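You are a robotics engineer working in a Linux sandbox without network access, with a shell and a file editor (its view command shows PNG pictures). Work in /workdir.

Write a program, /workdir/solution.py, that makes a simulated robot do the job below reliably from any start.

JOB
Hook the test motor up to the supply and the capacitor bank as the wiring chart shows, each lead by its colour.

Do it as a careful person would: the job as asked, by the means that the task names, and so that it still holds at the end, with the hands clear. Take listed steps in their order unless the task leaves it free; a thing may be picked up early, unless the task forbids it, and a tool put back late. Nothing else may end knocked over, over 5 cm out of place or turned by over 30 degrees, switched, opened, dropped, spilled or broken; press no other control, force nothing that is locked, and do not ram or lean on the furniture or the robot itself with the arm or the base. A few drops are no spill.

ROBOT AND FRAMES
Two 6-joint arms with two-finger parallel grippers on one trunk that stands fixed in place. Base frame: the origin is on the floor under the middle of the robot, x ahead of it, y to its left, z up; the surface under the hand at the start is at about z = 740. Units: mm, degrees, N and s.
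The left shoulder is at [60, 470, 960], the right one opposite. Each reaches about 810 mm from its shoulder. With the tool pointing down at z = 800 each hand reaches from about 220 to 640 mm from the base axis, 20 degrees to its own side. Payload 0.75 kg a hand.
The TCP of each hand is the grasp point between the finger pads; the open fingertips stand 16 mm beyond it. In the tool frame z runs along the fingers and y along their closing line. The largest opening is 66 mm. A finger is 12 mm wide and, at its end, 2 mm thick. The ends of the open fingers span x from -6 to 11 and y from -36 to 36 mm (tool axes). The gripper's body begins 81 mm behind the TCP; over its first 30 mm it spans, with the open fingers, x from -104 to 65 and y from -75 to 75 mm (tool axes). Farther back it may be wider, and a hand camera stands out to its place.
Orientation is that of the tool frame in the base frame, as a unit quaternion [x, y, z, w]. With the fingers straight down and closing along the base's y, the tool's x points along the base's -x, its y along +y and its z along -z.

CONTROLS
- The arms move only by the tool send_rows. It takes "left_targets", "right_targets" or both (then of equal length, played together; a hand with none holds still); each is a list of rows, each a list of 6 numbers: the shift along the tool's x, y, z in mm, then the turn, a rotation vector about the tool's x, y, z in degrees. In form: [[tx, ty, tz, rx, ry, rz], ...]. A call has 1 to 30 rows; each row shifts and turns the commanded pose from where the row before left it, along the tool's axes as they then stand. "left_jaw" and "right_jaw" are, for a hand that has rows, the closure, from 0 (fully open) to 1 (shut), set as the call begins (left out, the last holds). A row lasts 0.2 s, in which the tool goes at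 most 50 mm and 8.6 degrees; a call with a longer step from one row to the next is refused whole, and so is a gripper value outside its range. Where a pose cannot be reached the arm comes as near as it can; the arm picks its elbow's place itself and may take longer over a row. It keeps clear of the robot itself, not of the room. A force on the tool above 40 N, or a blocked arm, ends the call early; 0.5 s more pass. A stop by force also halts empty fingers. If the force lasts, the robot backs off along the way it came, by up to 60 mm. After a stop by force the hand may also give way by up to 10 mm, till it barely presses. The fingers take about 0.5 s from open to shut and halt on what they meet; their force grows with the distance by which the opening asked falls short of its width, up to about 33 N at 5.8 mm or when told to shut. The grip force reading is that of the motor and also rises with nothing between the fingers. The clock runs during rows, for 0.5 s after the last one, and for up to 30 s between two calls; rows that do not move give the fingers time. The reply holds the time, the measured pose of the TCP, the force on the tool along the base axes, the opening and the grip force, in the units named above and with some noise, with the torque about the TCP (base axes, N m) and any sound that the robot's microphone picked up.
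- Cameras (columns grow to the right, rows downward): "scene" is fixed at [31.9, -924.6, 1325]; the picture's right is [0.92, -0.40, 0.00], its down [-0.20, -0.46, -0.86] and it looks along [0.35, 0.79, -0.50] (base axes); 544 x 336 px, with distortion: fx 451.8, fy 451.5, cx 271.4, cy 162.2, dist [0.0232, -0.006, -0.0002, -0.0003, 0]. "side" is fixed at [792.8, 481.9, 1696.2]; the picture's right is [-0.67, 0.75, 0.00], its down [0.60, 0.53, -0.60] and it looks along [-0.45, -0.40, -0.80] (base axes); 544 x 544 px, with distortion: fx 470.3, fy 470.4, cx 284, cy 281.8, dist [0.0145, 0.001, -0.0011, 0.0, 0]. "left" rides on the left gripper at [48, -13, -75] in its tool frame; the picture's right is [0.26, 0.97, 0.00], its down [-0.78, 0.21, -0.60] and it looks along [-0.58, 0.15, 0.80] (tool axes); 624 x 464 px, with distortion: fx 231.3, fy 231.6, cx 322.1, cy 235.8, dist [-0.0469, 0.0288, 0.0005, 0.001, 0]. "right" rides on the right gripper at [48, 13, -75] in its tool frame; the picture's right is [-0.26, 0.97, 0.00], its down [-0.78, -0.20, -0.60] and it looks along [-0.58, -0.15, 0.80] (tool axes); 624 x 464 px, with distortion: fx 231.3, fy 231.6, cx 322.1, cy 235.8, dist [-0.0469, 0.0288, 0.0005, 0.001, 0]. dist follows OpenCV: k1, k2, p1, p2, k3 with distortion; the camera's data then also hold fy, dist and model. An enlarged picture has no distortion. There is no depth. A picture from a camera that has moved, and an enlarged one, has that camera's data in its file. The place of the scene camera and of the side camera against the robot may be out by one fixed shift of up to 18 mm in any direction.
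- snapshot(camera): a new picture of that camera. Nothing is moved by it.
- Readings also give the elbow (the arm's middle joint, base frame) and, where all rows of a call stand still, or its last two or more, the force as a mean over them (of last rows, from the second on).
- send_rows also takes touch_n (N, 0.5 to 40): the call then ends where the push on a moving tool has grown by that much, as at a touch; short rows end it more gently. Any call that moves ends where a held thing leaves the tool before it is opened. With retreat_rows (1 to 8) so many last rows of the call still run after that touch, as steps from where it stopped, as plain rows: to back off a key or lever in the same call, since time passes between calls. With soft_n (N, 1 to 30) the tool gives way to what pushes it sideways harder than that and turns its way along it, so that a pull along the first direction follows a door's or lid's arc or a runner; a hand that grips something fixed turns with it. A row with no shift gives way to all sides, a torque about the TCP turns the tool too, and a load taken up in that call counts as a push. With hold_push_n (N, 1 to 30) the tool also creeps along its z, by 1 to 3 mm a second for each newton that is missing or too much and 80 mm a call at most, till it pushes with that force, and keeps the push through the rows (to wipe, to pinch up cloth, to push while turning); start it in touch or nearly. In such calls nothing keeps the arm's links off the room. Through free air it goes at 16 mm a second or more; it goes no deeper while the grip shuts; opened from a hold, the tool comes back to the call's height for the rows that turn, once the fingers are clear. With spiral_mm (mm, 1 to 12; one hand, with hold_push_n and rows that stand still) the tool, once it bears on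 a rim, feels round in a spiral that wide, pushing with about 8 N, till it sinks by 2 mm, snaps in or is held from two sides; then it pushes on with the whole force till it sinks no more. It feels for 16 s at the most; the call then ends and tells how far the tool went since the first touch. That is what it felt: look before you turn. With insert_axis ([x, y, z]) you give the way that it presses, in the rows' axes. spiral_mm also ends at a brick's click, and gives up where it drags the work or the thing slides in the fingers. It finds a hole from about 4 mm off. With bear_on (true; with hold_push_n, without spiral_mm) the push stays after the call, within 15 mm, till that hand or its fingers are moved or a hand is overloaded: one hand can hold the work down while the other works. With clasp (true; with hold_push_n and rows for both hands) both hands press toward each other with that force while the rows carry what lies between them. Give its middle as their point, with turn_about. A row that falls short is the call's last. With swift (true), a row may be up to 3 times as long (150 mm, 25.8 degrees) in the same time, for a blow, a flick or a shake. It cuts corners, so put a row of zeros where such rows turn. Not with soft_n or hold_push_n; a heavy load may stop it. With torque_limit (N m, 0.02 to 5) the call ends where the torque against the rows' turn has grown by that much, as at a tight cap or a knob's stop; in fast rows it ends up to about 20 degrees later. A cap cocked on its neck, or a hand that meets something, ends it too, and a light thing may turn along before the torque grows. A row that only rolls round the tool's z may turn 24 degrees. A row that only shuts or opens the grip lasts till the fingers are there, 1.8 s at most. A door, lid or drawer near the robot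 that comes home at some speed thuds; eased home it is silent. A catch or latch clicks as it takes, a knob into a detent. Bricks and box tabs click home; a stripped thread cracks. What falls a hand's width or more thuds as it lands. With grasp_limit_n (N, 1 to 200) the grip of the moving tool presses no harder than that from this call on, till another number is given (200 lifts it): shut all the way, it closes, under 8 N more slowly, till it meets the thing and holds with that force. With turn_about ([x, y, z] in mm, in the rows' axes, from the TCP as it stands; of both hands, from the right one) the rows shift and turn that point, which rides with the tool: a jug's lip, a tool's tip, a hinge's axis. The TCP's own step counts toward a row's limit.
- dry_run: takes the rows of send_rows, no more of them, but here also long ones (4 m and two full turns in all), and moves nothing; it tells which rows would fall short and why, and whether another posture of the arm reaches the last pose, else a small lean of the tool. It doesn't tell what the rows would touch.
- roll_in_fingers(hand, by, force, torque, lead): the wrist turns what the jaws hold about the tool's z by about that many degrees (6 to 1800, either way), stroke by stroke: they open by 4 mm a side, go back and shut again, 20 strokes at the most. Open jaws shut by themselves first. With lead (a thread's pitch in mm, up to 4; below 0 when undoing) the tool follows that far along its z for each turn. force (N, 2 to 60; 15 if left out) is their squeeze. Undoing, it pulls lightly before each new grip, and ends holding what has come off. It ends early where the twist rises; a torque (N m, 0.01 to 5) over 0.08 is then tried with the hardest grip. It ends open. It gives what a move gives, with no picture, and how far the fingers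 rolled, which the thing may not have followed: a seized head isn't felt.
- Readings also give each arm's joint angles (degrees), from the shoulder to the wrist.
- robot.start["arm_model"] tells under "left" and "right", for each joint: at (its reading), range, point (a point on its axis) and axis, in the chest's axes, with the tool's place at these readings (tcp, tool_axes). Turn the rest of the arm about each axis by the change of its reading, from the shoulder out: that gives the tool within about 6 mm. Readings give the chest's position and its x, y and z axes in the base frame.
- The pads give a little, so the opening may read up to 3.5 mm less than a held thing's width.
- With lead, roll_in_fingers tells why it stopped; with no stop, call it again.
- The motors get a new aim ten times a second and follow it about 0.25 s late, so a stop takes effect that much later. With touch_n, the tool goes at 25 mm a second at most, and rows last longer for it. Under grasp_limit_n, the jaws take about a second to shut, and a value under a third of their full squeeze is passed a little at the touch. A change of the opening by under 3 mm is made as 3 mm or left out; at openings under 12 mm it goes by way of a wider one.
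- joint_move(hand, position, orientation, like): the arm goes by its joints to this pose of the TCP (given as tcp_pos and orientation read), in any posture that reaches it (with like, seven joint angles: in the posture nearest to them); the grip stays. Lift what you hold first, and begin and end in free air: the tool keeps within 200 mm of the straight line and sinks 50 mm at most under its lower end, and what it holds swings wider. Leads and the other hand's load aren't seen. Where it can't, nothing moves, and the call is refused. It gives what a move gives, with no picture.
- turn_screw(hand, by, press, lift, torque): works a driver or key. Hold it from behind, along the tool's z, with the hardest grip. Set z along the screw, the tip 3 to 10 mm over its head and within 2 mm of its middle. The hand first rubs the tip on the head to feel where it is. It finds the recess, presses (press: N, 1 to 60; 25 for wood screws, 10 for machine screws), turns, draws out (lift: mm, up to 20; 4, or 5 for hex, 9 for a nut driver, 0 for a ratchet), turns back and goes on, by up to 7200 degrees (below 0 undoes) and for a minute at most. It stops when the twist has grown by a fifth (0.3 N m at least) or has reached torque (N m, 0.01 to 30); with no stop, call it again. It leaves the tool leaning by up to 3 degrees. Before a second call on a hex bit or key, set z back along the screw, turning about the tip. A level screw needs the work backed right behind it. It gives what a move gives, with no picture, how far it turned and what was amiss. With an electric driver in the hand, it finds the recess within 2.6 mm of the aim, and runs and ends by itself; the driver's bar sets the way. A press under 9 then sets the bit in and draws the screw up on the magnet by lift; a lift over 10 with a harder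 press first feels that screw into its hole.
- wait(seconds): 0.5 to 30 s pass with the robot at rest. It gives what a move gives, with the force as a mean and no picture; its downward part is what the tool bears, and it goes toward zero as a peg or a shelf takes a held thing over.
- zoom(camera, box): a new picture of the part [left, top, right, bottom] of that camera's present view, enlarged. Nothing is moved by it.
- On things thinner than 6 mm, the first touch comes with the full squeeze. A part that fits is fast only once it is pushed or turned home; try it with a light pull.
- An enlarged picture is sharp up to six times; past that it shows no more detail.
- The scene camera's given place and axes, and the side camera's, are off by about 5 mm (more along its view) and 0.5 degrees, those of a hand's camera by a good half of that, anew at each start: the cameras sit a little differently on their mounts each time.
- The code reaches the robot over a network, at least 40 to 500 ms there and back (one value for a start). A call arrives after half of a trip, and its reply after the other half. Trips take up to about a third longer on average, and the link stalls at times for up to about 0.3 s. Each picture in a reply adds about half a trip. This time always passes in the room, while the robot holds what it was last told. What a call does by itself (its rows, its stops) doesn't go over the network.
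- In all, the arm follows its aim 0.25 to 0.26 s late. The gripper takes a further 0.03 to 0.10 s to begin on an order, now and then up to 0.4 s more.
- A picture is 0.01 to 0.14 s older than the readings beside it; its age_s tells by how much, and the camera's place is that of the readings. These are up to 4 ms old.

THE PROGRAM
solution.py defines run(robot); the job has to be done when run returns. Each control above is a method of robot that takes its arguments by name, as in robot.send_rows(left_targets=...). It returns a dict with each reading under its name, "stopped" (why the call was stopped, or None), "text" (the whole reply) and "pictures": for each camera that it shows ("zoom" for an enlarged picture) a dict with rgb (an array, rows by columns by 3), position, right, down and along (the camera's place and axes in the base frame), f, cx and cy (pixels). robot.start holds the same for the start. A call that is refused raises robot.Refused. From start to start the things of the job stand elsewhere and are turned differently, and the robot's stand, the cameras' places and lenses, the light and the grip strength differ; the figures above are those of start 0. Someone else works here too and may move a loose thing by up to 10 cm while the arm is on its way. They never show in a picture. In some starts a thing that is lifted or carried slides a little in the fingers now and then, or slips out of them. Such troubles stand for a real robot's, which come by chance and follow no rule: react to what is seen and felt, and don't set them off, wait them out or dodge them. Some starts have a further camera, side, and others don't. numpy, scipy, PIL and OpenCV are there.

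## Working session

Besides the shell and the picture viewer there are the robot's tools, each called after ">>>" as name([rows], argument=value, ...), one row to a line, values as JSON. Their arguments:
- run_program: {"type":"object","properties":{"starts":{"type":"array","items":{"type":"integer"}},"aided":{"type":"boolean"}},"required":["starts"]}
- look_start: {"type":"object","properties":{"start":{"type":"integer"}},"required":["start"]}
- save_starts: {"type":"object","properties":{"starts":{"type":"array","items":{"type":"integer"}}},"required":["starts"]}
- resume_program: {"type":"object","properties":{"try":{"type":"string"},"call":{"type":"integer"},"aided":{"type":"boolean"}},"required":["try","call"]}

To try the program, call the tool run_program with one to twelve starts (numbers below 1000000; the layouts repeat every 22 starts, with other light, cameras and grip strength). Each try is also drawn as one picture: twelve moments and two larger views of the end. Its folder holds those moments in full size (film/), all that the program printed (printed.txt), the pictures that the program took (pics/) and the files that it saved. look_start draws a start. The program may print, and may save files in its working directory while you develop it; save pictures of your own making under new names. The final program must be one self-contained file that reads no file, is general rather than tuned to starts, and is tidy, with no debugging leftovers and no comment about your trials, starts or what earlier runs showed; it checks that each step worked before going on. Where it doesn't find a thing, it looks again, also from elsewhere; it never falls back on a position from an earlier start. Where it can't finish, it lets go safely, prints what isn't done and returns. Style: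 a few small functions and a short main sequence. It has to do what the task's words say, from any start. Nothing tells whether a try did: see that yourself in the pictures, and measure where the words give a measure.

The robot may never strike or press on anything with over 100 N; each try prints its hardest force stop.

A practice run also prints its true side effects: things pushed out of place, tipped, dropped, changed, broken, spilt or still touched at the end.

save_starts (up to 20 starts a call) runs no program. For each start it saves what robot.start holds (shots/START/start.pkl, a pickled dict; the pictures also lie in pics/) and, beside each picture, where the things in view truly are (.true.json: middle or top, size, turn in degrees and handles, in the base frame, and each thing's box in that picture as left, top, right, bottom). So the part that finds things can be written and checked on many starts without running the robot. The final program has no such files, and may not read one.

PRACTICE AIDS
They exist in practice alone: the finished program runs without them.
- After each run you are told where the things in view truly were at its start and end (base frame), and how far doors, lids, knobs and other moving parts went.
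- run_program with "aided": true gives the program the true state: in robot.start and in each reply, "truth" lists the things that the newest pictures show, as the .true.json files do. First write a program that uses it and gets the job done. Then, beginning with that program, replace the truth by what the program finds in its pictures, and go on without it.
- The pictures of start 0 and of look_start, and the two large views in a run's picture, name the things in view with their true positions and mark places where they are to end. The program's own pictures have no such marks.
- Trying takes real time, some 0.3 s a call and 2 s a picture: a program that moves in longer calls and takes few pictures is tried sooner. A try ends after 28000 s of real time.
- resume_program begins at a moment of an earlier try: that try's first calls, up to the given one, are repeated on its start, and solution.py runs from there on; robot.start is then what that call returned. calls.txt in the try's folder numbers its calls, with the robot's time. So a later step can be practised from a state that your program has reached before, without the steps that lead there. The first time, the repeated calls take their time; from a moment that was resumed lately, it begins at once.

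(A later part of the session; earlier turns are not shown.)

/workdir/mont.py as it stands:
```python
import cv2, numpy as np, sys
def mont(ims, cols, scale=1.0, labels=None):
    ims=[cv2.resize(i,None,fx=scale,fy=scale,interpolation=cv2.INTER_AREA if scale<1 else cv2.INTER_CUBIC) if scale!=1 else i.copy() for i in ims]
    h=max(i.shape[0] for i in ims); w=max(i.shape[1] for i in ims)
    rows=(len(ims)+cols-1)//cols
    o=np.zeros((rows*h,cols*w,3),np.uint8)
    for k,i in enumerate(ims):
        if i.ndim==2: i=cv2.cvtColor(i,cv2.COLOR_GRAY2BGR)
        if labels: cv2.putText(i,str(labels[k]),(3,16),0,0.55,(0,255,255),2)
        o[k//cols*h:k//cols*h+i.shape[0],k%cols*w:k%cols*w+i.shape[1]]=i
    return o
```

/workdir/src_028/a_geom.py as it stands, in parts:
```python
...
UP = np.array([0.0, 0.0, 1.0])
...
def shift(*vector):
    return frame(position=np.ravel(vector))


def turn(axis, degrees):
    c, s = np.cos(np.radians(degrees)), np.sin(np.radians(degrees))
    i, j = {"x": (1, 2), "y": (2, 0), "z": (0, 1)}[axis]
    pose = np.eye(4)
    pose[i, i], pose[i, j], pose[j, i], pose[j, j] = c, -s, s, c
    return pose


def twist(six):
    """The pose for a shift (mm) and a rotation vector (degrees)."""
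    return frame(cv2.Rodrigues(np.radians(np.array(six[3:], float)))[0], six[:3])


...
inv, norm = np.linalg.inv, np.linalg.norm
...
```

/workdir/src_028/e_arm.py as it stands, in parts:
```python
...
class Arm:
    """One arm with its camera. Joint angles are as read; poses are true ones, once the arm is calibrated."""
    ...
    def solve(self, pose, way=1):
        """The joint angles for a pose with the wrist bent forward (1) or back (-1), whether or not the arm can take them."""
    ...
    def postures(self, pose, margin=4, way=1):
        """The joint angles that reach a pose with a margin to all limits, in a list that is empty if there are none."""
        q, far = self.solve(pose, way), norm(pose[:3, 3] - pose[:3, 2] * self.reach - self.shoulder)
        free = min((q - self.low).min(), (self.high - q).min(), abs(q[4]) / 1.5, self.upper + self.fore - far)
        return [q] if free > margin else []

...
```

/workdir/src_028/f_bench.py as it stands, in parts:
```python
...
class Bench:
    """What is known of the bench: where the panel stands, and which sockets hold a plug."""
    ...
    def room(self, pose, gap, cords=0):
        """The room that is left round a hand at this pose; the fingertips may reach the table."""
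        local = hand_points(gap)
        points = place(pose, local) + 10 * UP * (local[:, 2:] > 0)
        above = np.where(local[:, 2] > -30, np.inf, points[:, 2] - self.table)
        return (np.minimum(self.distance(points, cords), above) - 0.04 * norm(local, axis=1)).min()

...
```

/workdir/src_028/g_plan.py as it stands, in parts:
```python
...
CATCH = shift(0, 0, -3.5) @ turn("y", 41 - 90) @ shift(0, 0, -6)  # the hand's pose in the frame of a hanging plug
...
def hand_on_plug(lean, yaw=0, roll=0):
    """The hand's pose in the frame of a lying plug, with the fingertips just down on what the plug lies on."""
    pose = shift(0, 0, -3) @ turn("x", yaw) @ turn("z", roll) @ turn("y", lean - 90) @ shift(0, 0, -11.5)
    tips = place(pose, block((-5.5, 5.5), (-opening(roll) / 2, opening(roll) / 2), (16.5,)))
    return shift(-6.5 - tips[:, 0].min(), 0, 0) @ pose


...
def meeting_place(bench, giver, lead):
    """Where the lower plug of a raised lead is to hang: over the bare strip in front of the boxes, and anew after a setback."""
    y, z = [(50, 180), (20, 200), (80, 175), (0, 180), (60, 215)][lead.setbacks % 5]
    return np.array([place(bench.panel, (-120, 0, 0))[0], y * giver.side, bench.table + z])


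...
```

```bash
cd /workdir && cat mock.py; for s in 111 119 120 122 124 126 127; do echo $s; python3 brief.py 028_$s; done
```

```text
"""kinematic stand-in: python3 mock.py [start]; runs solution.py in /tmp/mock"""
import pickle,runpy,os,sys,numpy as np
from scipy.spatial.transform import Rotation
st=sys.argv[1] if len(sys.argv)>1 else '0'
os.makedirs('/tmp/mock'+st,exist_ok=True); os.chdir('/tmp/mock'+st)
S=runpy.run_path('/workdir/solution.py')
class Rb:
    class Refused(Exception): pass
    def __init__(s):
        s.start=pickle.load(open(f'/workdir/shots/{st}/start.pkl','rb')); s.arms={n:S['Arm'].__new__(S['Arm']) for n in('left','right')}; [S['_ainit'](a,s,n) for n,a in s.arms.items()]; s.r={k:v for k,v in s.start.items() if k!='pictures'}; s.n=0
    def rep(s):
        s.n+=1
        for n,a in s.arms.items():
            q=a.command+S['SAG']; T=a.chain(q); a.joints=q
            s.r.update({n+'_tcp_pos':T[:3,3].tolist(),n+'_orientation':Rotation.from_matrix(T[:3,:3]).as_quat().tolist(),n+'_joint angles':np.insert(q,2,0).tolist(),n+'_finger_gap':a.gap,n+'_mean force':[0,0,0]})
        return dict(s.r,stopped=None,text="")
    def send_rows(s,**k):
        for n,a in s.arms.items():
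            if n+'_jaw' in k: a.gap=max(66*(1-k[n+'_jaw']),11.9)
            R=k.get(n+'_targets',[]); assert len(R)<=30
            for r in R:
                assert np.linalg.norm(r[:3])<=50 and np.linalg.norm(r[3:])<=8.6,r
                a.command=a.toward(a.chain(a.command)@S['twist'](r),a.command)
        return s.rep()
    def wait(s,seconds): return s.rep()
    def joint_move(s,hand,position,orientation,like):
        s.arms[hand].command=np.delete(like,2); return s.rep()
    def snapshot(s,camera):
        p=dict(s.start['pictures'][camera])
        if camera in s.arms:
            c=s.arms[camera].pose@s.arms[camera].mount; p.update(position=c[:3,3],right=c[:3,0],down=c[:3,1],along=c[:3,2])
        return dict(pictures={camera:p})
    def zoom(s,camera,box): return dict(pictures={'zoom':s.snapshot(camera)['pictures'][camera]})
    def wait(s,seconds): return s.rep()
G=S['run'].__globals__; U2=pickle.load(open('/workdir/U2.pkl','rb')); PL=pickle.load(open('/workdir/plugs.pkl','rb'))[int(st)%22]
def gb(b):
    b.panel=G['shift'](*U2[int(st)%22][:2],788)
    for a in b.arms.values(): a.tint=np.zeros(3); a.swing(G['home'](a))
G['get_bearings']=gb
G['spot_lying']=lambda v,c,m,r,f:[(1.4,p) for k,p in PL if k==c and np.abs(p[:2,3]-m[:2]).max()<r]
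G['measure_lying']=lambda v,c,s,g,*a:g
G['overview']=G['side_view']=lambda t='':None
G['fit_shape']=lambda v,parts,g,*a,**k:(g,np.ones(len(parts)))
HANG=float(sys.argv[2]) if len(sys.argv)>2 else 459
FAIL=float(sys.argv[3]) if len(sys.argv)>3 else 0
KINK=float(sys.argv[4]) if len(sys.argv)>4 else 0; TW={}
rng=np.random.default_rng(int(st)); shift,place,inv,norm=G['shift'],G['place'],G['inv'],G['norm']
def mh(v,c,g,d):
    b=G['_state']['bench']; top=max((a for a in b.arms.values() if a.held is not None),key=lambda a:a.pose[2,3]); p=G['hanging'](b.other(top),place(top.pose@top.held,(-18,0,0))-(0,0,HANG))@G['twist']((0,0,0,*(rng.normal(size=3)*(KINK,KINK/4,KINK/3)))) if d[0]>10 else g; TW.clear(); TW['on']=1; return p,2.0
G['measure_hanging']=mh
G['fit_held']=lambda v,m:(m,2.0)
_b=G['Arm'].bear
def bear(s,f,*a): r=_b(s,f*0.02,*a); s.heard='snap'*int(rng.random()>FAIL) if s.heard=='' and f[2]<-10 else s.heard; s.heard+=' '; return r
G['Arm'].bear=bear
G['feel_in']=lambda a,g:True
def draw_out(a,g): a.move(a.displaced(a.joints,28*G['UP'])); return True
G['draw_out']=draw_out
G['fit_panel']=lambda v,p:(p,np.zeros(18))
worst={}
def note(k,v):
    f=sys._getframe(); names=[]
    while f: names.append(f.f_code.co_name); f=f.f_back
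    who=[n for n in names if n in('roll_over','change_places','carry_over','hand_over','catch','unplug','plug_in','lift_clear','pick','advance','put_down','lay','inspect','survey','find_lead')]
    key=(k,'/'.join(who[:2])); worst[key]=min(worst.get(key,1e9),v)
def watch(rb):
    b=G['_state']['bench']
    if b is None or b.panel is None or not hasattr(b,'leads'): return
    f=sys._getframe(); lead=None
    while f and lead is None: lead=f.f_locals.get('lead'); f=f.f_back
    P={n:a.chain(a.command+S['SAG']) for n,a in rb.arms.items()}
    H=[place(P[n],G['hand_points'](a.gap)) for n,a in rb.arms.items()]
    note('hands',norm(H[0][:,None]-H[1][None],axis=2).min())
    for n,a in rb.arms.items(): note('room',b.room(P[n],a.gap)); note('elbow',161-(a.command+S['SAG'])[2])
    if lead is None: return
    ends=[P[n]@a.held for n,a in b.arms.items() if a.held is not None]+[G['seated'](b,s) for s in G['CHART'][lead.colour] if s in b.filled]
    if len(ends)==2:
        e=[place(p,(0,0,-24)) for p in ends]; d=e[1]-e[0]; L=norm(d)
        bend=sum(8*(t-np.sin(t)) for t in (np.arccos(np.clip(-ends[0][:3,2]@d/L,-1,1)),np.arccos(np.clip(ends[1][:3,2]@d/L,-1,1))))
        note('slack',HANG-48-L-bend)
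        if 'on' in TW:
            E=sorted([(n,P[n]@a.held) for n,a in b.arms.items() if a.held is not None]+[(a.name,G['seated'](b,s,b.filled[s])) for a,s in G['share_out'](b,G['CHART'][lead.colour]).items() if s in b.filled],key=lambda e:e[0]); A,B=E[0][1],E[1][1]
            t=np.linspace(0,1,60)[:,None]; h=max(HANG-48-L,0)*0.8+20; a0,b0=e if False else (place(A,(0,0,-24)),place(B,(0,0,-24)))
            c=(1-t)**3*a0+3*t*(1-t)**2*(a0-A[:3,2]*h+(10,0,0))+3*t*t*(1-t)*(b0-B[:3,2]*h+(10,0,0))+t**3*b0
            T=G['unit'](np.vstack([-A[:3,2],np.diff(c,axis=0),B[:3,2]])); x=A[:3,0]
            for u,w in zip(T,T[1:]): x=x-(x@w)/(1+u@w+1e-9)*(u+w)
            ang=np.degrees(np.arctan2(x@B[:3,1],x@B[:3,0]))
            if 'a' not in TW: TW['0']=TW['a']=ang
            TW['a']+=G['wrap'](ang-TW['a']); TW['last']=round(TW['a']-TW['0'])
            if b.filled.keys()>=set(G['CHART'][lead.colour]) and 'said' not in TW: TW['said']=1; print(lead.colour,'twist',TW['last'],end='; ')
_sr=Rb.send_rows
def sr(s,**k):
    n=max(len(k.get(h+'_targets',[])) for h in s.arms)
    for i in range(0,n,2):
        r=_sr(s,**{a:(v[i:i+2] if a.endswith('targets') else v) for a,v in k.items()}); s.n-=1; watch(s)
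    s.n+=1; return r
Rb.send_rows=sr
r=Rb(); S['run'](r); print('mock done',st,r.n,'; '.join(f'{k[0]} {k[1]} {v:.0f}' for k,v in sorted(worst.items()) if v<{'hands':50,'room':0,'slack':30,'elbow':2}[k[0]]))
111
43/v19 black: p2 plan 0 r 35/0/0 | 70/v31 black: aw0:2/0 hang461 | 101/v37 black: try Z1 OK | 123/v41 black: try COM OK | 151/v45 blue: p2 plan -3 l 35/0/12 | 
174/v52 blue: aw0:3/2 hang454 | 203/v58 blue: try U2 OK | 223/v62 blue: try N OK | 253/v66 red: p1 p0 p1 plan -4 l 35/0/-12 | 285/v79 red: aw0:5/3 hang454 | 
315/v85 red: try U1 OK | 335/v89 red: try 230 V OK | 363/v93 yellow: p2 plan -3 r 35/8/0 | 390/v105 yellow: aw0:2/1 hang456 | 421/v111 yellow: try Z2 OK | 
441/v115 yellow: try 20 uF OK | 468/v119 green: p2 plan -7 l 35/0/-12 | 490/v126 green: aw0:4/3 hang455 | 520/v132 green: try PE OK | 540/v136 green: try EARTH OK | 
568/v140 white: p0 p2 plan -5 r 35/0/0 | 589/v147 white: aw0:1/0 hang460 | 619/v153 white: try TH OK | 641/v157 white: try pull try TEMP OK insp insp | 
119
43/v19 red: p2 plan 0 l 35/0/0 | 63/v26 red: aw0:3/3 hang458 | 92/v32 red: try U1 OK | 112/v36 red: try pull SB the plug does not sit well | 
142/v41 red: rim0.00 pull !!blocked@bear pull | 161/v42 red: aw0:14/9 SB it found no way there; nothing | 182/v44 red: aw0:16/9 SB it found no way there; nothing | 
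196/v46 red: aw0:15/9 SB it found no way there; nothing | 210/v48 red: p1 plan -27 r 15/0/12 | 244/v60 red: aw0:7/14 hang453 | 274/v65 red: aw0:6/14 hang443 | 
304/v71 red: try U1 OK | 326/v75 red: try 230 V OK | 355/v79 blue: p0 p0 p2 plan 0 l 35/0/0 | 385/v88 blue: aw0:5/3 hang456 | 416/v94 blue: try U2 OK | 
439/v98 blue: try N OK | 467/v102 black: p2 plan -3 r 35/0/-12 | 491/v112 black: aw0:3/2 hang460 | 520/v118 black: try Z1 OK | 542/v122 black: try COM OK | 
571/v126 white: p0 p0 p0 p0 p0 p2 plan -18 r 15/0/0 | 630/v154 white: aw0:15/3 aw90:4/7 hang447 SB it found no way there; nothing | 
667/v160 white: aw0:11/7 SB it found no way there; nothing | 688/v162 white: aw0:11/7 aw90:7/7 hang446 | 721/v170 white: try TH OK | 
743/v174 white: try TEMP OK !!force@move SB stopped in row 3 (left hand): | 774/v178 green: !!force@move SB stopped in row 3 (left hand): | 
779/v178 green: !!force@move SB stopped in row 3 (left hand): | 784/v178 green: !!force@move SB stopped in row 3 (left hand): | 
789/v178 green: !!force@move SB stopped in row 3 (left hand): | 794/v178 green: p2 plan -14 l 28/8/0 | 822/v190 green: aw0:6/3 hang454 | 853/v196 green: try PE OK | 
872/v200 green: try EARTH OK | 900/v204 yellow: p2 plan -0 r 35/0/0 | 927/v216 yellow: aw0:2/0 hang454 | 956/v222 yellow: try Z2 OK | 
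977/v226 yellow: try 20 uF OK insp insp insp | 1020/v236 white: rim0.00 pull | 1033/v237 white: aw0:3/6 hang422 | 1063/v243 white: try TH OK | 
1083/v247 white: try TEMP OK insp insp insp | 
120
43/v19 red: p2 plan 0 l 35/0/0 | 68/v28 red: aw0:5/3 hang454 | 99/v34 red: try U1 OK | 122/v38 red: try 230 V OK | 150/v42 black: p0 p0 p0 p2 plan 0 r 35/0/0 | 
209/v76 black: aw0:3/2 hang457 | 240/v82 black: try Z1 OK | 262/v86 black: try COM OK | 291/v90 blue: p1 plan 0 l 35/0/0 | 311/v96 blue: aw0:6/3 hang452 | 
341/v102 blue: try U2 OK | 362/v106 blue: try N OK | 393/v110 white: p0 p2 plan -18 r 15/0/0 | 430/v125 white: aw0:9/3 hang459 | 460/v130 white: aw0:9/10 hang451 | 
491/v136 white: try TH OK | 515/v140 white: try TEMP OK | 542/v144 yellow: p2 plan -3 r 35/8/0 | 570/v156 yellow: aw0:3/2 hang453 | 601/v162 yellow: try Z2 OK | 
623/v166 yellow: try 20 uF OK | 654/v170 green: p2 plan -18 l 15/0/0 | 675/v176 green: aw0:11/3 aw90:6/3 hang453 SB it found no way there; nothing | 
710/v182 green: aw0:6/7 hang456 | 741/v188 green: try PE OK | 764/v192 green: try EARTH OK insp insp insp | 
122
39/v17 red: p2 plan -3 l 35/0/-12 | 63/v24 red: aw0:4/3 hang453 | 95/v30 red: try U1 OK | 117/v34 red: try 230 V OK | 141/v38 blue: p2 plan 0 l 35/0/0 | 
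162/v45 blue: aw0:6/3 hang454 | 191/v51 blue: try U2 OK | 213/v55 blue: try N OK | 242/v59 black: p1 plan 0 r 35/0/0 SB the plug is not where it | 
264/v69 black: p0 p0 p0 p0 p2 plan -7 r 28/0/12 | 329/v103 black: aw0:3/2 hang458 | 359/v109 black: try Z1 OK | 381/v113 black: try pull try COM OK | 
423/v121 white: p0 p2 plan -9 r 35/0/0 | 454/v134 white: aw0:3/1 hang458 | 483/v140 white: try TH OK | 504/v144 white: try TEMP OK | 537/v148 green: p2 plan 0 l 35/0/0 | 
557/v155 green: aw0:4/3 hang458 | 587/v161 green: try PE OK | 609/v165 green: try EARTH OK | 638/v169 yellow: p2 plan 0 r 35/0/0 | 666/v181 yellow: aw0:2/1 hang453 | 
696/v187 yellow: try Z2 OK | 717/v191 yellow: try 20 uF OK insp insp insp | 
124
39/v17 red: p2 plan -3 l 35/-8/0 | 66/v29 red: !!force@move SB stopped in row 20 (left hand): | 81/v29 red: p1 plan 0 l 35/0/0 | 110/v40 red: aw0:6/3 hang455 | 
141/v46 red: try U1 OK | 165/v50 red: try 230 V OK | 192/v54 black: p2 plan -3 r 35/0/12 | 217/v65 black: aw0:4/3 hang455 | 248/v71 black: try Z1 OK | 
273/v75 black: try pull SB the plug does not show between | 320/v83 black: rim0.00 pull !!blocked@bear pull | 341/v84 black: aw0:11/8 SB it found no way there; nothing | 
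362/v86 black: aw0:12/8 SB it found no way there; nothing | 376/v88 black: aw0:11/9 SB it found no way there; nothing | 
390/v90 black: p2 plan -3 l 35/0/12 SB the fingers did not close on | 434/v102 black: p1 plan -16 l 35/0/26 SB the plug is not where it | 
454/v110 black: p1 plan -4 l 35/0/0 SB the fingers did not close on | 487/v119 black: p1 plan -6 l 28/8/0 | 515/v130 black: aw0:9/7 hang460 | 546/v136 black: try Z1 OK | 
569/v140 black: try COM OK | 599/v144 blue: p2 plan 0 l 35/0/0 | 621/v151 blue: aw0:5/3 hang457 | 652/v157 blue: try U2 OK | 672/v161 blue: try N OK | 
702/v165 white: p0 p2 plan -3 r 35/0/12 | 725/v173 white: aw0:3/3 hang455 | 757/v179 white: try TH OK | 778/v183 white: try TEMP OK | 807/v187 yellow: p2 plan -1 r 35/0/0 | 
833/v199 yellow: aw0:1/1 hang452 | 862/v205 yellow: try Z2 OK | 883/v209 yellow: try 20 uF OK | 908/v213 green: p2 plan -5 l 28/0/0 | 928/v219 green: aw0:1/1 hang460 | 
959/v225 green: try PE OK | 980/v229 green: try EARTH OK insp insp insp | 
126
43/v19 black: p2 plan -0 r 35/0/0 | 72/v31 black: aw0:8/3 hang455 | 101/v37 black: try Z1 OK | 122/v41 black: try COM OK | 151/v45 blue: p2 plan -7 l 35/0/-12 | 
173/v52 blue: aw0:6/3 hang458 | 206/v58 blue: try U2 OK | 226/v62 blue: try N OK | 256/v66 red: p2 plan -0 l 35/0/0 | 278/v74 red: aw0:6/3 hang463 | 
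309/v80 red: try U1 OK | 331/v84 red: try 230 V OK | 360/v88 yellow: p2 plan -3 r 35/0/12 | 388/v100 yellow: aw0:3/4 hang451 | 419/v106 yellow: try Z2 OK | 
440/v110 yellow: try 20 uF OK | 468/v114 green: p2 plan -3 l 35/0/12 | 489/v121 green: aw0:6/3 hang459 | 518/v127 green: try PE OK | 538/v131 green: try EARTH OK | 
564/v135 white: p0 p0 p0 p2 plan 0 r 35/0/0 | 601/v149 white: aw0:3/1 hang457 | 631/v155 white: aw0:16/3 aw90:3/7 hang455 | 671/v163 white: try TH OK | 
693/v167 white: rim0.76 sweep rim0.78 sweep rim0.78 rim0.81 try TEMP OK insp insp | 
127
39/v17 red: p2 plan -6 l 35/0/0 | 64/v27 red: aw0:1/1 hang457 | 93/v33 red: SB the plug does not sit well | 102/v34 red: aw0:7/14 hang447 | 133/v40 red: try U1 OK | 
155/v44 red: try 230 V OK | 183/v48 blue: p2 plan 0 l 35/0/0 | 204/v55 blue: aw0:2/0 hang455 | 235/v61 blue: try pull SB the plug does not sit well | 
260/v66 blue: aw0:7/11 hang453 | 291/v72 blue: try U2 OK | 312/v76 blue: try N OK | 340/v80 black: p2 plan 0 r 35/0/0 | 
366/v92 black: aw0:10/3 SB it found no way there; nothing | 386/v94 black: aw0:10/3 SB it found no way there; nothing | 
400/v96 black: aw0:11/3 SB it found no way there; nothing | 414/v98 black: aw0:9/3 hang451 | 437/v104 black: try pull try pull try pull SB the plug does not sit well | 
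495/v117 black: p2 plan -10 r 35/0/0 | 532/v130 black: aw0:7/17 hang444 | 564/v136 black: aw0:3/18 hang442 | 594/v142 black: aw0:7/21 hang429 | 
624/v148 black: SB the plug does not sit well | 633/v149 black: aw0:10/23 hang429 | 663/v155 black: p1 plan -7 r 28/8/0 | 695/v163 black: SB the hanging plug is not in | 
714/v165 black: SB the hanging plug is not in | 726/v167 black: SB the hanging plug is not in | 738/v169 black: SB the hanging plug is not in | 
750/v171 black: p2 plan 0 r 35/0/0 | 786/v184 black: aw0:18/3 SB it found no way there; nothing | 813/v186 white: p0 p1 p0 p0 p0 p2 plan -4 r 35/0/0 | 
877/v220 white: aw0:3/1 hang457 | 907/v226 white: try TH OK | 929/v230 white: try TEMP OK | 954/v234 green: p1 plan -16 l 35/0/-26 | 973/v239 green: aw0:3/3 hang459 | 
1003/v244 green: aw0:11/4 SB it found no way there; nothing | 1024/v246 green: aw0:15/4 SB it found no way there; nothing | 
1038/v248 green: aw0:20/5 SB it found no way there; nothing | 1052/v250 green: p2 plan -3 r 35/0/-12 | 1086/v261 green: aw0:6/4 hang457 | 1117/v267 green: try PE OK | 
1138/v271 green: try EARTH OK | 1166/v275 yellow: p2 plan 0 r 35/0/0 | 1193/v287 yellow: aw0:2/1 hang455 | 1224/v293 yellow: try Z2 OK | 
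1246/v297 yellow: try 20 uF OK insp insp insp | 1287/v307 black: p1 plan -10 r 35/0/-12 | 1306/v313 black: aw0:3/6 hang434 | 1338/v319 black: aw0:7/15 hang440 | 
1370/v325 black: aw0:3/19 hang422 | 1401/v331 black: aw0:3/20 hang431 | 1431/v337 black: p1 plan -15 r 28/8/0 | 1467/v350 black: aw0:6/3 hang435 | 
1499/v356 black: rim0.62 try Z1 OK | 1524/v360 black: rim0.75 sweep rim0.50 sweep rim0.12 rim0.50 SB the plug does not show between | 
1575/v368 black: rim0.00 pull !!force@move pull !!force@move pull !!force@move pull !!force@move pull !!force@move pull !!force@move pull SB the plug does not come out | 
1603/v369 black: rim0.00 pull !!blocked@bear pull | 1622/v370 black: aw0:3/18 hang438 | 1652/v376 black: aw0:7/15 hang429 | 1682/v382 black: aw0:3/16 hang434 | 
1714/v388 black: p1 plan -16 r 28/-8/0 | 1748/v399 black: aw0:7/17 hang435 | 1780/v405 black: aw0:7/25 hang429 | 
1810/v411 black: rim0.62 sweep rim0.50 sweep rim0.88 rim0.00 try Z1 OK | 1866/v419 black: rim0.75 sweep rim0.75 sweep rim0.62 rim0.62 try COM OK insp insp insp | 
1938/v433 yellow: p2 p0 plan -28 r -35/0/0 | 1963/v442 yellow: aw0:5/4 hang429 | 1993/v447 yellow: aw0:7/14 hang445 | 2023/v453 yellow: aw0:7/3 hang438 | 
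2054/v459 yellow: try Z2 OK | 2075/v463 yellow: try 20 uF OK insp insp insp | 
```

```bash
cd /workdir && cat dev.py | head -40; cat edit.py; grep -h awkward runs/028_start1*/log.txt | head -24; python3 -c "
import pickle;U=pickle.load(open('U2.pkl','rb'));print({k:(round(v[0]),round(v[1])) for k,v in (U.items() if isinstance(U,dict) else enumerate(U))})"
```

```text
import glob,pickle,json,time,sys
exec(''.join(open(f).read() for f in sorted(glob.glob('/workdir/src/[a-y]_*.py'))))
from mont import mont
log=print
np.set_printoptions(precision=2,suppress=True,linewidth=200)
def draw(view,parts,pose,im=None,col=(255,0,255)):
    im=view.picture['rgb'][...,::-1].copy() if im is None else im
    for part in parts:
        h=cv2.convexHull((view.project(place(pose,part))*16).clip(-1e6,1e6).astype(np.int32)); cv2.polylines(im,[h],True,col,1,cv2.LINE_AA,4)
    return im
def crop(view,im,point,mm=40,out=260):
    u=view.project(np.array(point)); s=out/(2*mm*view.pixels_per_mm(np.array(point)))
    return cv2.warpAffine(im,np.array([[s,0,out/2-s*u[0]],[0,s,out/2-s*u[1]]]),(out,out))
def loadv(run,n):
    d=pickle.load(open(f'/workdir/runs/{run}/views/{n:03d}.pkl','rb')); d['pic']['rgb']=d['pic']['rgb'] if d['pic']['rgb'].ndim==3 else cv2.imdecode(d['pic']['rgb'],1); v=View(d['pic'],d['camera'],d['hand'],d['gap'],d['tint']); v.d=d; v.n=n; return v
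def rpics(run,pat='*'): return [cv2.imread(f) for f in sorted(glob.glob(f'/workdir/runs/{run}/pics/{pat}.png')) if '/000_' not in f]
def sub(f,a,b):
    f='/workdir/src/'+f; s=open(f).read(); assert s.count(a)==1,(f,a,s.count(a)); open(f,'w').write(s.replace(a,b))
def cut(f,a,b,new):
    f='/workdir/src/'+f; s=open(f).read(); i=s.index(a); j=s.index(b,i) if b else len(s); open(f,'w').write(s[:i]+new+s[j:])
  awkward 0 1.66 0.04 [  85.9   11.9   75.3 -122.8   85.   -90.4]
  awkward 0 3.41 2.12 [  86.1   13.4   72.4 -121.4   85.9  -95.3]
  awkward 0 4.68 3.3 [  85.3   11.8   75.5 -124.8   85.3  -91.8]
  awkward 0 1.62 0.9 [  85.8   12.1   75.  -123.6   84.9  -88.8]
  awkward 0 4.35 3.07 [  85.3   11.6   75.7 -124.2   84.3  -93.2]
  awkward 0 0.79 0.28 [  85.4   12.3   74.8 -123.6   84.4  -90.1]
  awkward 0 14.91 3.0 [  80.4   12.2   75.4 -128.3   77.7  -81.4]
  awkward 0 15.14 3.01 [  81.    19.4   61.1 -126.5   74.3  -87.8]
  awkward 90 3.0 6.02 [  43.8    3.7   83.5  -49.8  -56.3 -111.1]
  awkward 0 3.4 1.96 [  80.2   14.3   72.7 -126.7   78.   -87. ]
  awkward 0 5.72 3.09 [  80.2   14.9   71.9 -126.5   79.7  -83. ]
  awkward 0 5.99 3.0 [  81.    13.2   74.1 -126.3   79.2  -87.2]
  awkward 0 3.0 41.07 [  78.9   20.6   75.3 -134.2   84.1  -74.2]
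  awkward 0 2.11 1.19 [  82.2   13.6   68.1 -118.2   77.7  -88.8]
  awkward 0 3.42 15.57 [ 85.2  24.   60.9 -90.2  83.1 -96.7]
  awkward 0 6.7 8.86 [ 85.4  10.7  73.3 -90.5  83.4 -96.9]
  awkward 0 6.7 9.66 [ 84.9  11.7  78.7 -91.   82.6 -90.4]
  awkward 0 3.16 5.57 [  78.    14.7   84.7 -134.7   86.3  -70.7]
  awkward 0 6.66 6.69 [  80.6   21.    77.  -129.9   86.1  -73.5]
  awkward 0 3.31 2.64 [  90.8   12.1   74.8 -120.5   91.7  -90.6]
  awkward 0 14.28 9.37 [  89.1   19.9   64.8 -128.9   86.8  -93.6]
  awkward 0 15.98 8.83 [  89.     6.3   87.5 -128.5   92.9  -86.4]
  awkward 0 14.92 9.09 [  89.    23.5   62.3 -127.9   87.2  -92.9]
  awkward 0 6.67 13.98 [  95.6   16.1   50.6 -104.6   90.5 -113.7]
{0: (337, -36), 1: (383, -61), 2: (393, 60), 3: (392, -106), 4: (513, -58), 5: (439, -32), 6: (455, 99), 7: (441, -2), 8: (446, 102), 9: (354, 67), 10: (403, 17), 11: (414, 49), 12: (462, 74), 13: (497, 41), 14: (515, 0), 15: (457, 22), 16: (389, -59), 17: (504, 47), 18: (395, -60), 19: (442, -34), 20: (433, -10), 21: (391, 64)}
```

```bash
cd /workdir && cat > t70.py <<'E'
from dev import *
class R: pass
r=R(); r.start=pickle.load(open('shots/0/start.pkl','rb'))
arms={n:Arm(r,n) for n in('left','right')}; b=Bench(arms); U2=pickle.load(open('U2.pkl','rb'))
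arm=arms['left']
for L in (0,5,14):
  b.panel=shift(*U2[L][:2],788)
  for nm,held in (('pick35',inv(hand_on_plug(35))),('catch',inv(CATCH)),('pick15',inv(hand_on_plug(15))),('pick-20',inv(hand_on_plug(-20)))):
    for facing in (0,65,75,90):
        lead=SimpleNamespace(setbacks=0,hang=455)
        top=shift(meeting_place(b,arm,lead)+lead.hang*UP)@turn('z',180-facing*arm.side)@shift(18,0,0)
        sw=sorted(product(range(-60,61,10),repeat=2),key=norm); out=None
        for x,y in sw:
            for q in arm.postures(top@twist((0,0,0,x,y,0))@inv(held)):
                if q[3]<0 and q[5]<30 and out is None: out=(x,y,q.round())
        print(L,nm,facing,out)
E
python3 t70.py
```

```text
0 pick35 0 (0, 0, array([  95.,   12.,   76., -125.,   93.,  -94.]))
0 pick35 65 (0, 0, array([  73.,  -19.,  111., -170.,   38.,  -13.]))
0 pick35 75 (20, 0, array([  75.,  -20.,  111., -161.,   36.,    1.]))
0 pick35 90 (30, 20, array([  74.,  -12.,  111., -168.,   58.,   28.]))
0 catch 0 (0, 0, array([  92.,   12.,   79., -131.,   92.,  -91.]))
0 catch 65 (0, -10, array([  73.,  -20.,  109., -167.,   31.,  -15.]))
0 catch 75 (20, 0, array([  76.,  -16.,  110., -161.,   45.,    1.]))
0 catch 90 (30, 10, array([  73.,  -14.,  110., -168.,   51.,   26.]))
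0 pick15 0 (0, 0, array([  99.,   15.,   58., -107.,   94., -108.]))
0 pick15 65 (0, 0, array([  74.,  -24.,  102., -114.,    9.,  -68.]))
0 pick15 75 (20, 20, array([  72.,  -19.,  111., -169.,   35.,   11.]))
0 pick15 90 None
0 pick-20 0 (0, 20, array([ 100.,   23.,   35.,  -95.,   98., -122.]))
0 pick-20 65 (0, 10, array([  74.,  -18.,   79.,  -14.,   40., -168.]))
0 pick-20 75 None
0 pick-20 90 None
5 pick35 0 (0, 0, array([  81.,   13.,   75., -125.,   81.,  -87.]))
5 pick35 65 (20, 0, array([  62.,  -11.,  103., -165.,   35.,    6.]))
5 pick35 75 (30, 10, array([  62.,   -9.,  103., -168.,   45.,   24.]))
5 pick35 90 None
5 catch 0 (0, 0, array([  78.,   14.,   77., -132.,   81.,  -82.]))
5 catch 65 (20, 0, array([  63.,   -8.,  102., -163.,   44.,    4.]))
5 catch 75 (30, 0, array([  61.,  -10.,  102., -167.,   38.,   21.]))
5 catch 90 (60, 10, array([  65.,  -12.,   98., -142.,   28.,   30.]))
5 pick15 0 (0, 0, array([  85.,   15.,   60., -103.,   81., -104.]))
5 pick15 65 (30, 10, array([  61.,  -14.,   99., -160.,   18.,   11.]))
5 pick15 75 (30, 50, array([  64.,    3.,   98., -166.,   72.,   29.]))
5 pick15 90 None
5 pick-20 0 (0, 20, array([  86.,   21.,   38.,  -88.,   86., -121.]))
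5 pick-20 65 None
5 pick-20 75 None
5 pick-20 90 None
14 pick35 0 (0, 0, array([  71.,   17.,   69., -126.,   72.,  -82.]))
14 pick35 65 (30, 0, array([  54.,   -4.,   94., -166.,   30.,   18.]))
14 pick35 75 (20, 40, array([  55.,   18.,   81., -170.,   79.,   29.]))
14 pick35 90 None
14 catch 0 (0, 0, array([  69.,   18.,   70., -133.,   73.,  -77.]))
14 catch 65 (20, 20, array([  55.,   11.,   88., -169.,   66.,   17.]))
14 catch 75 (30, 20, array([  55.,    8.,   89., -167.,   60.,   30.]))
14 catch 90 None
14 pick15 0 (0, 0, array([  75.,   18.,   55., -100.,   71., -104.]))
14 pick15 65 (30, 40, array([  55.,    6.,   92., -168.,   59.,   26.]))
14 pick15 75 None
14 pick15 90 None
14 pick-20 0 (0, 20, array([  76.,   26.,   30.,  -82.,   78., -125.]))
14 pick-20 65 None
14 pick-20 75 None
14 pick-20 90 None
```

```bash
cd /workdir && python3 - <<'E'
import cv2
from mont import mont
a=cv2.imread('shots/0/pics/000_scene.png'); b=cv2.imread('shots/0/pics/000_side.png')
import numpy as np
a=cv2.resize(a,None,fx=544/336,fy=544/336)
cv2.imwrite('v/a.png',np.hstack([a[:544],b]))
E
```

```text
(no output)
```

View /workdir/v/a.png

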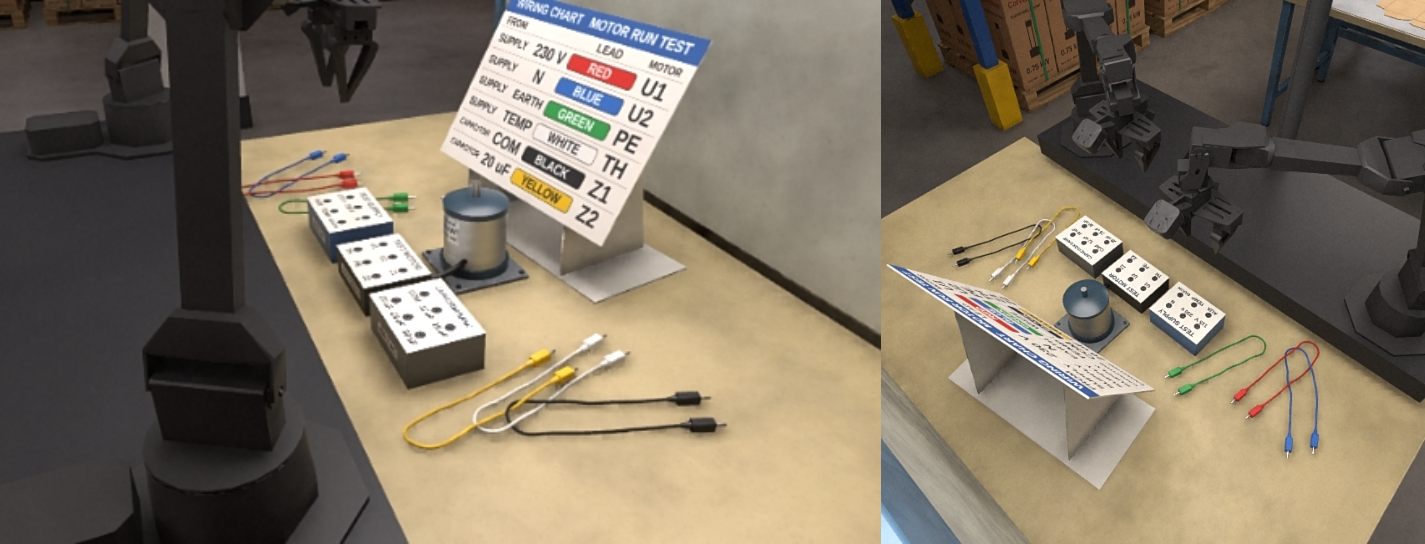

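```bash
cd /workdir && cat > t71.py <<'E'
from dev import *
class R: pass
r=R(); r.start=pickle.load(open('shots/0/start.pkl','rb'))
arms={n:Arm(r,n) for n in('left','right')}; b=Bench(arms); U2=pickle.load(open('U2.pkl','rb'))
giver,taker=arms['left'],arms['right']
for L in (0,5,14):
  b.panel=shift(*U2[L][:2],788)
  lead=SimpleNamespace(setbacks=0,hang=455); p=meeting_place(b,giver,lead)
  for rb in (0,90):
    for tx,ty,tz in ((0,0,0),(45,0,0),(-45,0,0),(0,-33,0),(0,0,28),(0,0,-28),(35,-15,20),(-35,-15,-20)):
        P=shift(p)@turn('z',(rb-90)*taker.side)@turn('y',180)@turn('x',tx)@turn('y',ty)@turn('z',tz); o=[]
        for st in ((112,-22,124),(55,-15,70),(0,0,0)):
            T=P@shift(st[0],st[1]*taker.side,-st[2])@CATCH; q=taker.postures(T)
            o.append((str(q[0].round().astype(int)) if q else 'NO '+str(taker.solve(T).round().astype(int)))+' %.0f'%b.room(T,36))
        print(L,rb,(tx,ty,tz),' | '.join(o))
E
python3 t71.py
```

```text
0 0 (0, 0, 0) [ 62 -11 118  39  35 -53] 209 | [ 65   2 113  47  26 -61] 155 | [ 67  18 106  63  20 -77] 85
0 0 (45, 0, 0) [100  -9 135 -91  36  61] 131 | [  90    5  126 -107   29   73] 98 | [  81   19  115 -124   24   85] 59
0 0 (-45, 0, 0) [ 38  15  97  66  75 -54] 131 | [ 46  21  97  71  65 -57] 106 | [ 55  30  96  78  56 -63] 67
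0 0 (0, -33, 0) [  48    1  151  132   62 -159] 77 | [  58   12  138  142   57 -162] 62 | [  63   26  120  146   53 -162] 34
0 0 (0, 0, 28) [ 88 -10 116 -36  33  49] 209 | [ 82   3 113 -42  23  54] 155 | [ 78  17 108 -58  14  68] 85
0 0 (0, 0, -28) [ 46   6  98  51  68 -89] 192 | [ 53  14  98  54  57 -91] 155 | [ 59  26  93  59  49 -95] 85
0 0 (35, -15, 20) [ 101   -1  147 -128   53  125] 79 | [  90   10  136 -141   49  131] 62 | [  80   23  121 -153   44  136] 36
0 0 (-35, -15, -20) [  32   18  112   82   79 -100] 96 | [  43   24  109   90   71 -102] 76 | [  53   33  101   98   64 -105] 56
0 90 (0, 0, 0) [101  47  32 -50 106  89] 209 | [ 96  40  54 -49  91  97] 155 | [ 90  39  69 -51  78 104] 85
0 90 (45, 0, 0) NO [ 99  68  13 -61 130  49] 131 | NO [ 94  70  13 -61 125  48] 98 | NO [ 90  72  13 -60 120  49] 59
0 90 (-45, 0, 0) [107   7 108 -69  67 161] 162 | [ 98  14 107 -76  57 165] 119 | [ 90  26 102 -84  49 171] 59
0 90 (0, -33, 0) [111  59  43 -77 109 106] 77 | [104  52  60 -77 100 115] 62 | [ 95  50  72 -80  90 122] 34
0 90 (0, 0, 28) NO [ 96  59  13 -51 127  99] 209 | NO [ 92  63  13 -50 122  99] 155 | [ 88  62  25 -47 111 106] 85
0 90 (0, 0, -28) [102  14  87 -50  71  88] 209 | [ 95  19  90 -53  60  90] 155 | [ 87  26  93 -59  49  95] 85
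0 90 (35, -15, 20) NO [101  74  13 -76 130  68] 79 | NO [ 97  75  13 -76 125  68] 62 | NO [ 92  77  13 -75 120  69] 36
0 90 (-35, -15, -20) [114  20 110 -83  79 157] 100 | [103  24 108 -91  70 159] 76 | [  93   32  103 -100   63  163] 36
5 0 (0, 0, 0) [ 47   0 106  46  45 -68] 209 | [ 52  11 101  51  37 -72] 155 | [ 55  26  93  58  31 -79] 110
5 0 (45, 0, 0) [  77   -8  134 -112   18   69] 131 | [  72    7  123 -134   17   89] 98 | [  66   23  108 -152   14  103] 62
5 0 (-45, 0, 0) [ 30  31  72  63  85 -49] 133 | [ 38  34  74  65  76 -51] 106 | [ 46  41  75  69  67 -55] 93
5 0 (0, -33, 0) [  33   11  135  114   65 -149] 95 | [  43   20  124  123   59 -150] 102 | [  50   33  107  128   53 -149] 73
5 0 (0, 0, 28) [ 69  -6 112 -12  26  15] 209 | [ 67   7 107 -12  18  14] 155 | [64 22 99 -9 10 10] 85
5 0 (0, 0, -28) [ 37  20  77  50  78 -90] 193 | [ 43  26  78  51  69 -91] 159 | [ 49  37  74  54  61 -93] 118
5 0 (35, -15, 20) [  75   -1  147 -161   45  141] 79 | [  70   13  132 -167   42  144] 62 | NO [  65   27  114 -174   38  148] 48
5 0 (-35, -15, -20) [ 25  32  88  77  86 -91] 99 | [ 35  36  87  82  78 -92] 77 | [ 44  43  81  88  71 -94] 81
5 90 (0, 0, 0) [ 91  42  41 -49  96  85] 209 | [ 85  40  55 -49  83  90] 155 | [ 79  41  65 -52  71  96] 85
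5 90 (45, 0, 0) NO [ 91  68  13 -63 123  44] 131 | NO [ 86  70  13 -62 118  44] 98 | NO [ 80  72  13 -62 111  44] 63
5 90 (-45, 0, 0) [ 91   4 112 -74  53 156] 162 | [ 83  14 108 -82  44 161] 119 | [ 76  28  98 -90  38 168] 63
5 90 (0, -33, 0) [101  51  59 -78  98 112] 77 | [ 93  49  67 -81  89 116] 62 | [ 84  50  72 -86  81 121] 37
5 90 (0, 0, 28) NO [ 87  59  13 -52 120  93] 209 | NO [ 83  63  13 -51 115  93] 155 | NO [ 78  68  13 -49 108  95] 85
5 90 (0, 0, -28) [ 88  12  89 -49  60  79] 209 | [ 81  19  89 -52  51  80] 155 | [ 75  29  88 -58  41  85] 85
5 90 (35, -15, 20) NO [ 93  74  13 -77 122  66] 79 | NO [ 88  75  13 -77 117  66] 62 | NO [ 82  77  13 -76 111  67] 42
5 90 (-35, -15, -20) [ 99  15 117 -93  67 159] 100 | [  89   22  111 -102   59  162] 76 | [  79   33  101 -110   53  165] 42
14 0 (0, 0, 0) [ 39  10  92  47  53 -72] 209 | [ 44  20  88  50  46 -74] 172 | [ 47  34  78  53  40 -76] 132
14 0 (45, 0, 0) [  62   -4  129 -157    8  106] 131 | NO [  60   12  116 -171   10  119] 98 | NO [ 57  28  98 172   9 135] 100
14 0 (-45, 0, 0) [ 27  49  39  62  95 -38] 148 | [ 33  49  47  63  86 -42] 108 | [ 40  53  51  65  76 -46] 93
14 0 (0, -33, 0) [  26   19  121  105   67 -141] 121 | [  36   27  110  112   60 -140] 107 | [  43   40   93  116   53 -138] 82
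14 0 (0, 0, 28) [ 57   0 105   8  26 -11] 209 | [ 57  14  98  11  20 -14] 155 | [ 56  29  88  19  15 -23] 123
14 0 (0, 0, -28) [ 32  35  54  49  88 -86] 204 | [ 38  39  57  49  79 -88] 163 | [ 43  49  52  50  72 -88] 122
14 0 (35, -15, 20) NO [ 58   4 140 176  42 154] 82 | NO [ 58  17 124 174  39 155] 75 | [ 55  32 104 170  34 159] 91
14 0 (-35, -15, -20) [ 22  45  63  76  92 -81] 122 | [ 30  47  64  79  84 -82] 89 | [ 38  54  59  82  76 -83] 81
14 90 (0, 0, 0) [ 83  44  38 -48  90  79] 209 | [ 77  43  48 -48  79  82] 155 | [ 71  46  57 -51  67  87] 108
14 90 (45, 0, 0) NO [ 85  68  13 -64 117  41] 131 | NO [ 80  70  13 -63 112  41] 98 | NO [ 74  73  13 -62 105  41] 96
14 90 (-45, 0, 0) [ 79   5 111 -77  42 152] 162 | [ 72  17 103 -84  35 157] 119 | [ 67  32  92 -91  31 163] 96
14 90 (0, -33, 0) [ 93  49  63 -81  90 113] 77 | [ 85  49  66 -85  82 115] 62 | [ 76  52  67 -90  74 118] 74
14 90 (0, 0, 28) NO [ 81  59  13 -52 115  89] 209 | NO [ 76  63  13 -51 109  89] 155 | NO [ 72  69  13 -50 102  90] 108
14 90 (0, 0, -28) [ 78  14  87 -46  53  70] 209 | [ 72  23  84 -48  45  70] 155 | [ 66  33  80 -52  36  73] 108
14 90 (35, -15, 20) NO [ 87  74  13 -77 116  64] 79 | NO [ 82  75  13 -77 111  64] 65 | NO [ 76  77  13 -77 104  65] 80
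14 90 (-35, -15, -20) [  87   15  118 -102   58  161] 100 | [  78   24  109 -110   51  163] 76 | [  69   36   95 -117   45  165] 80
```

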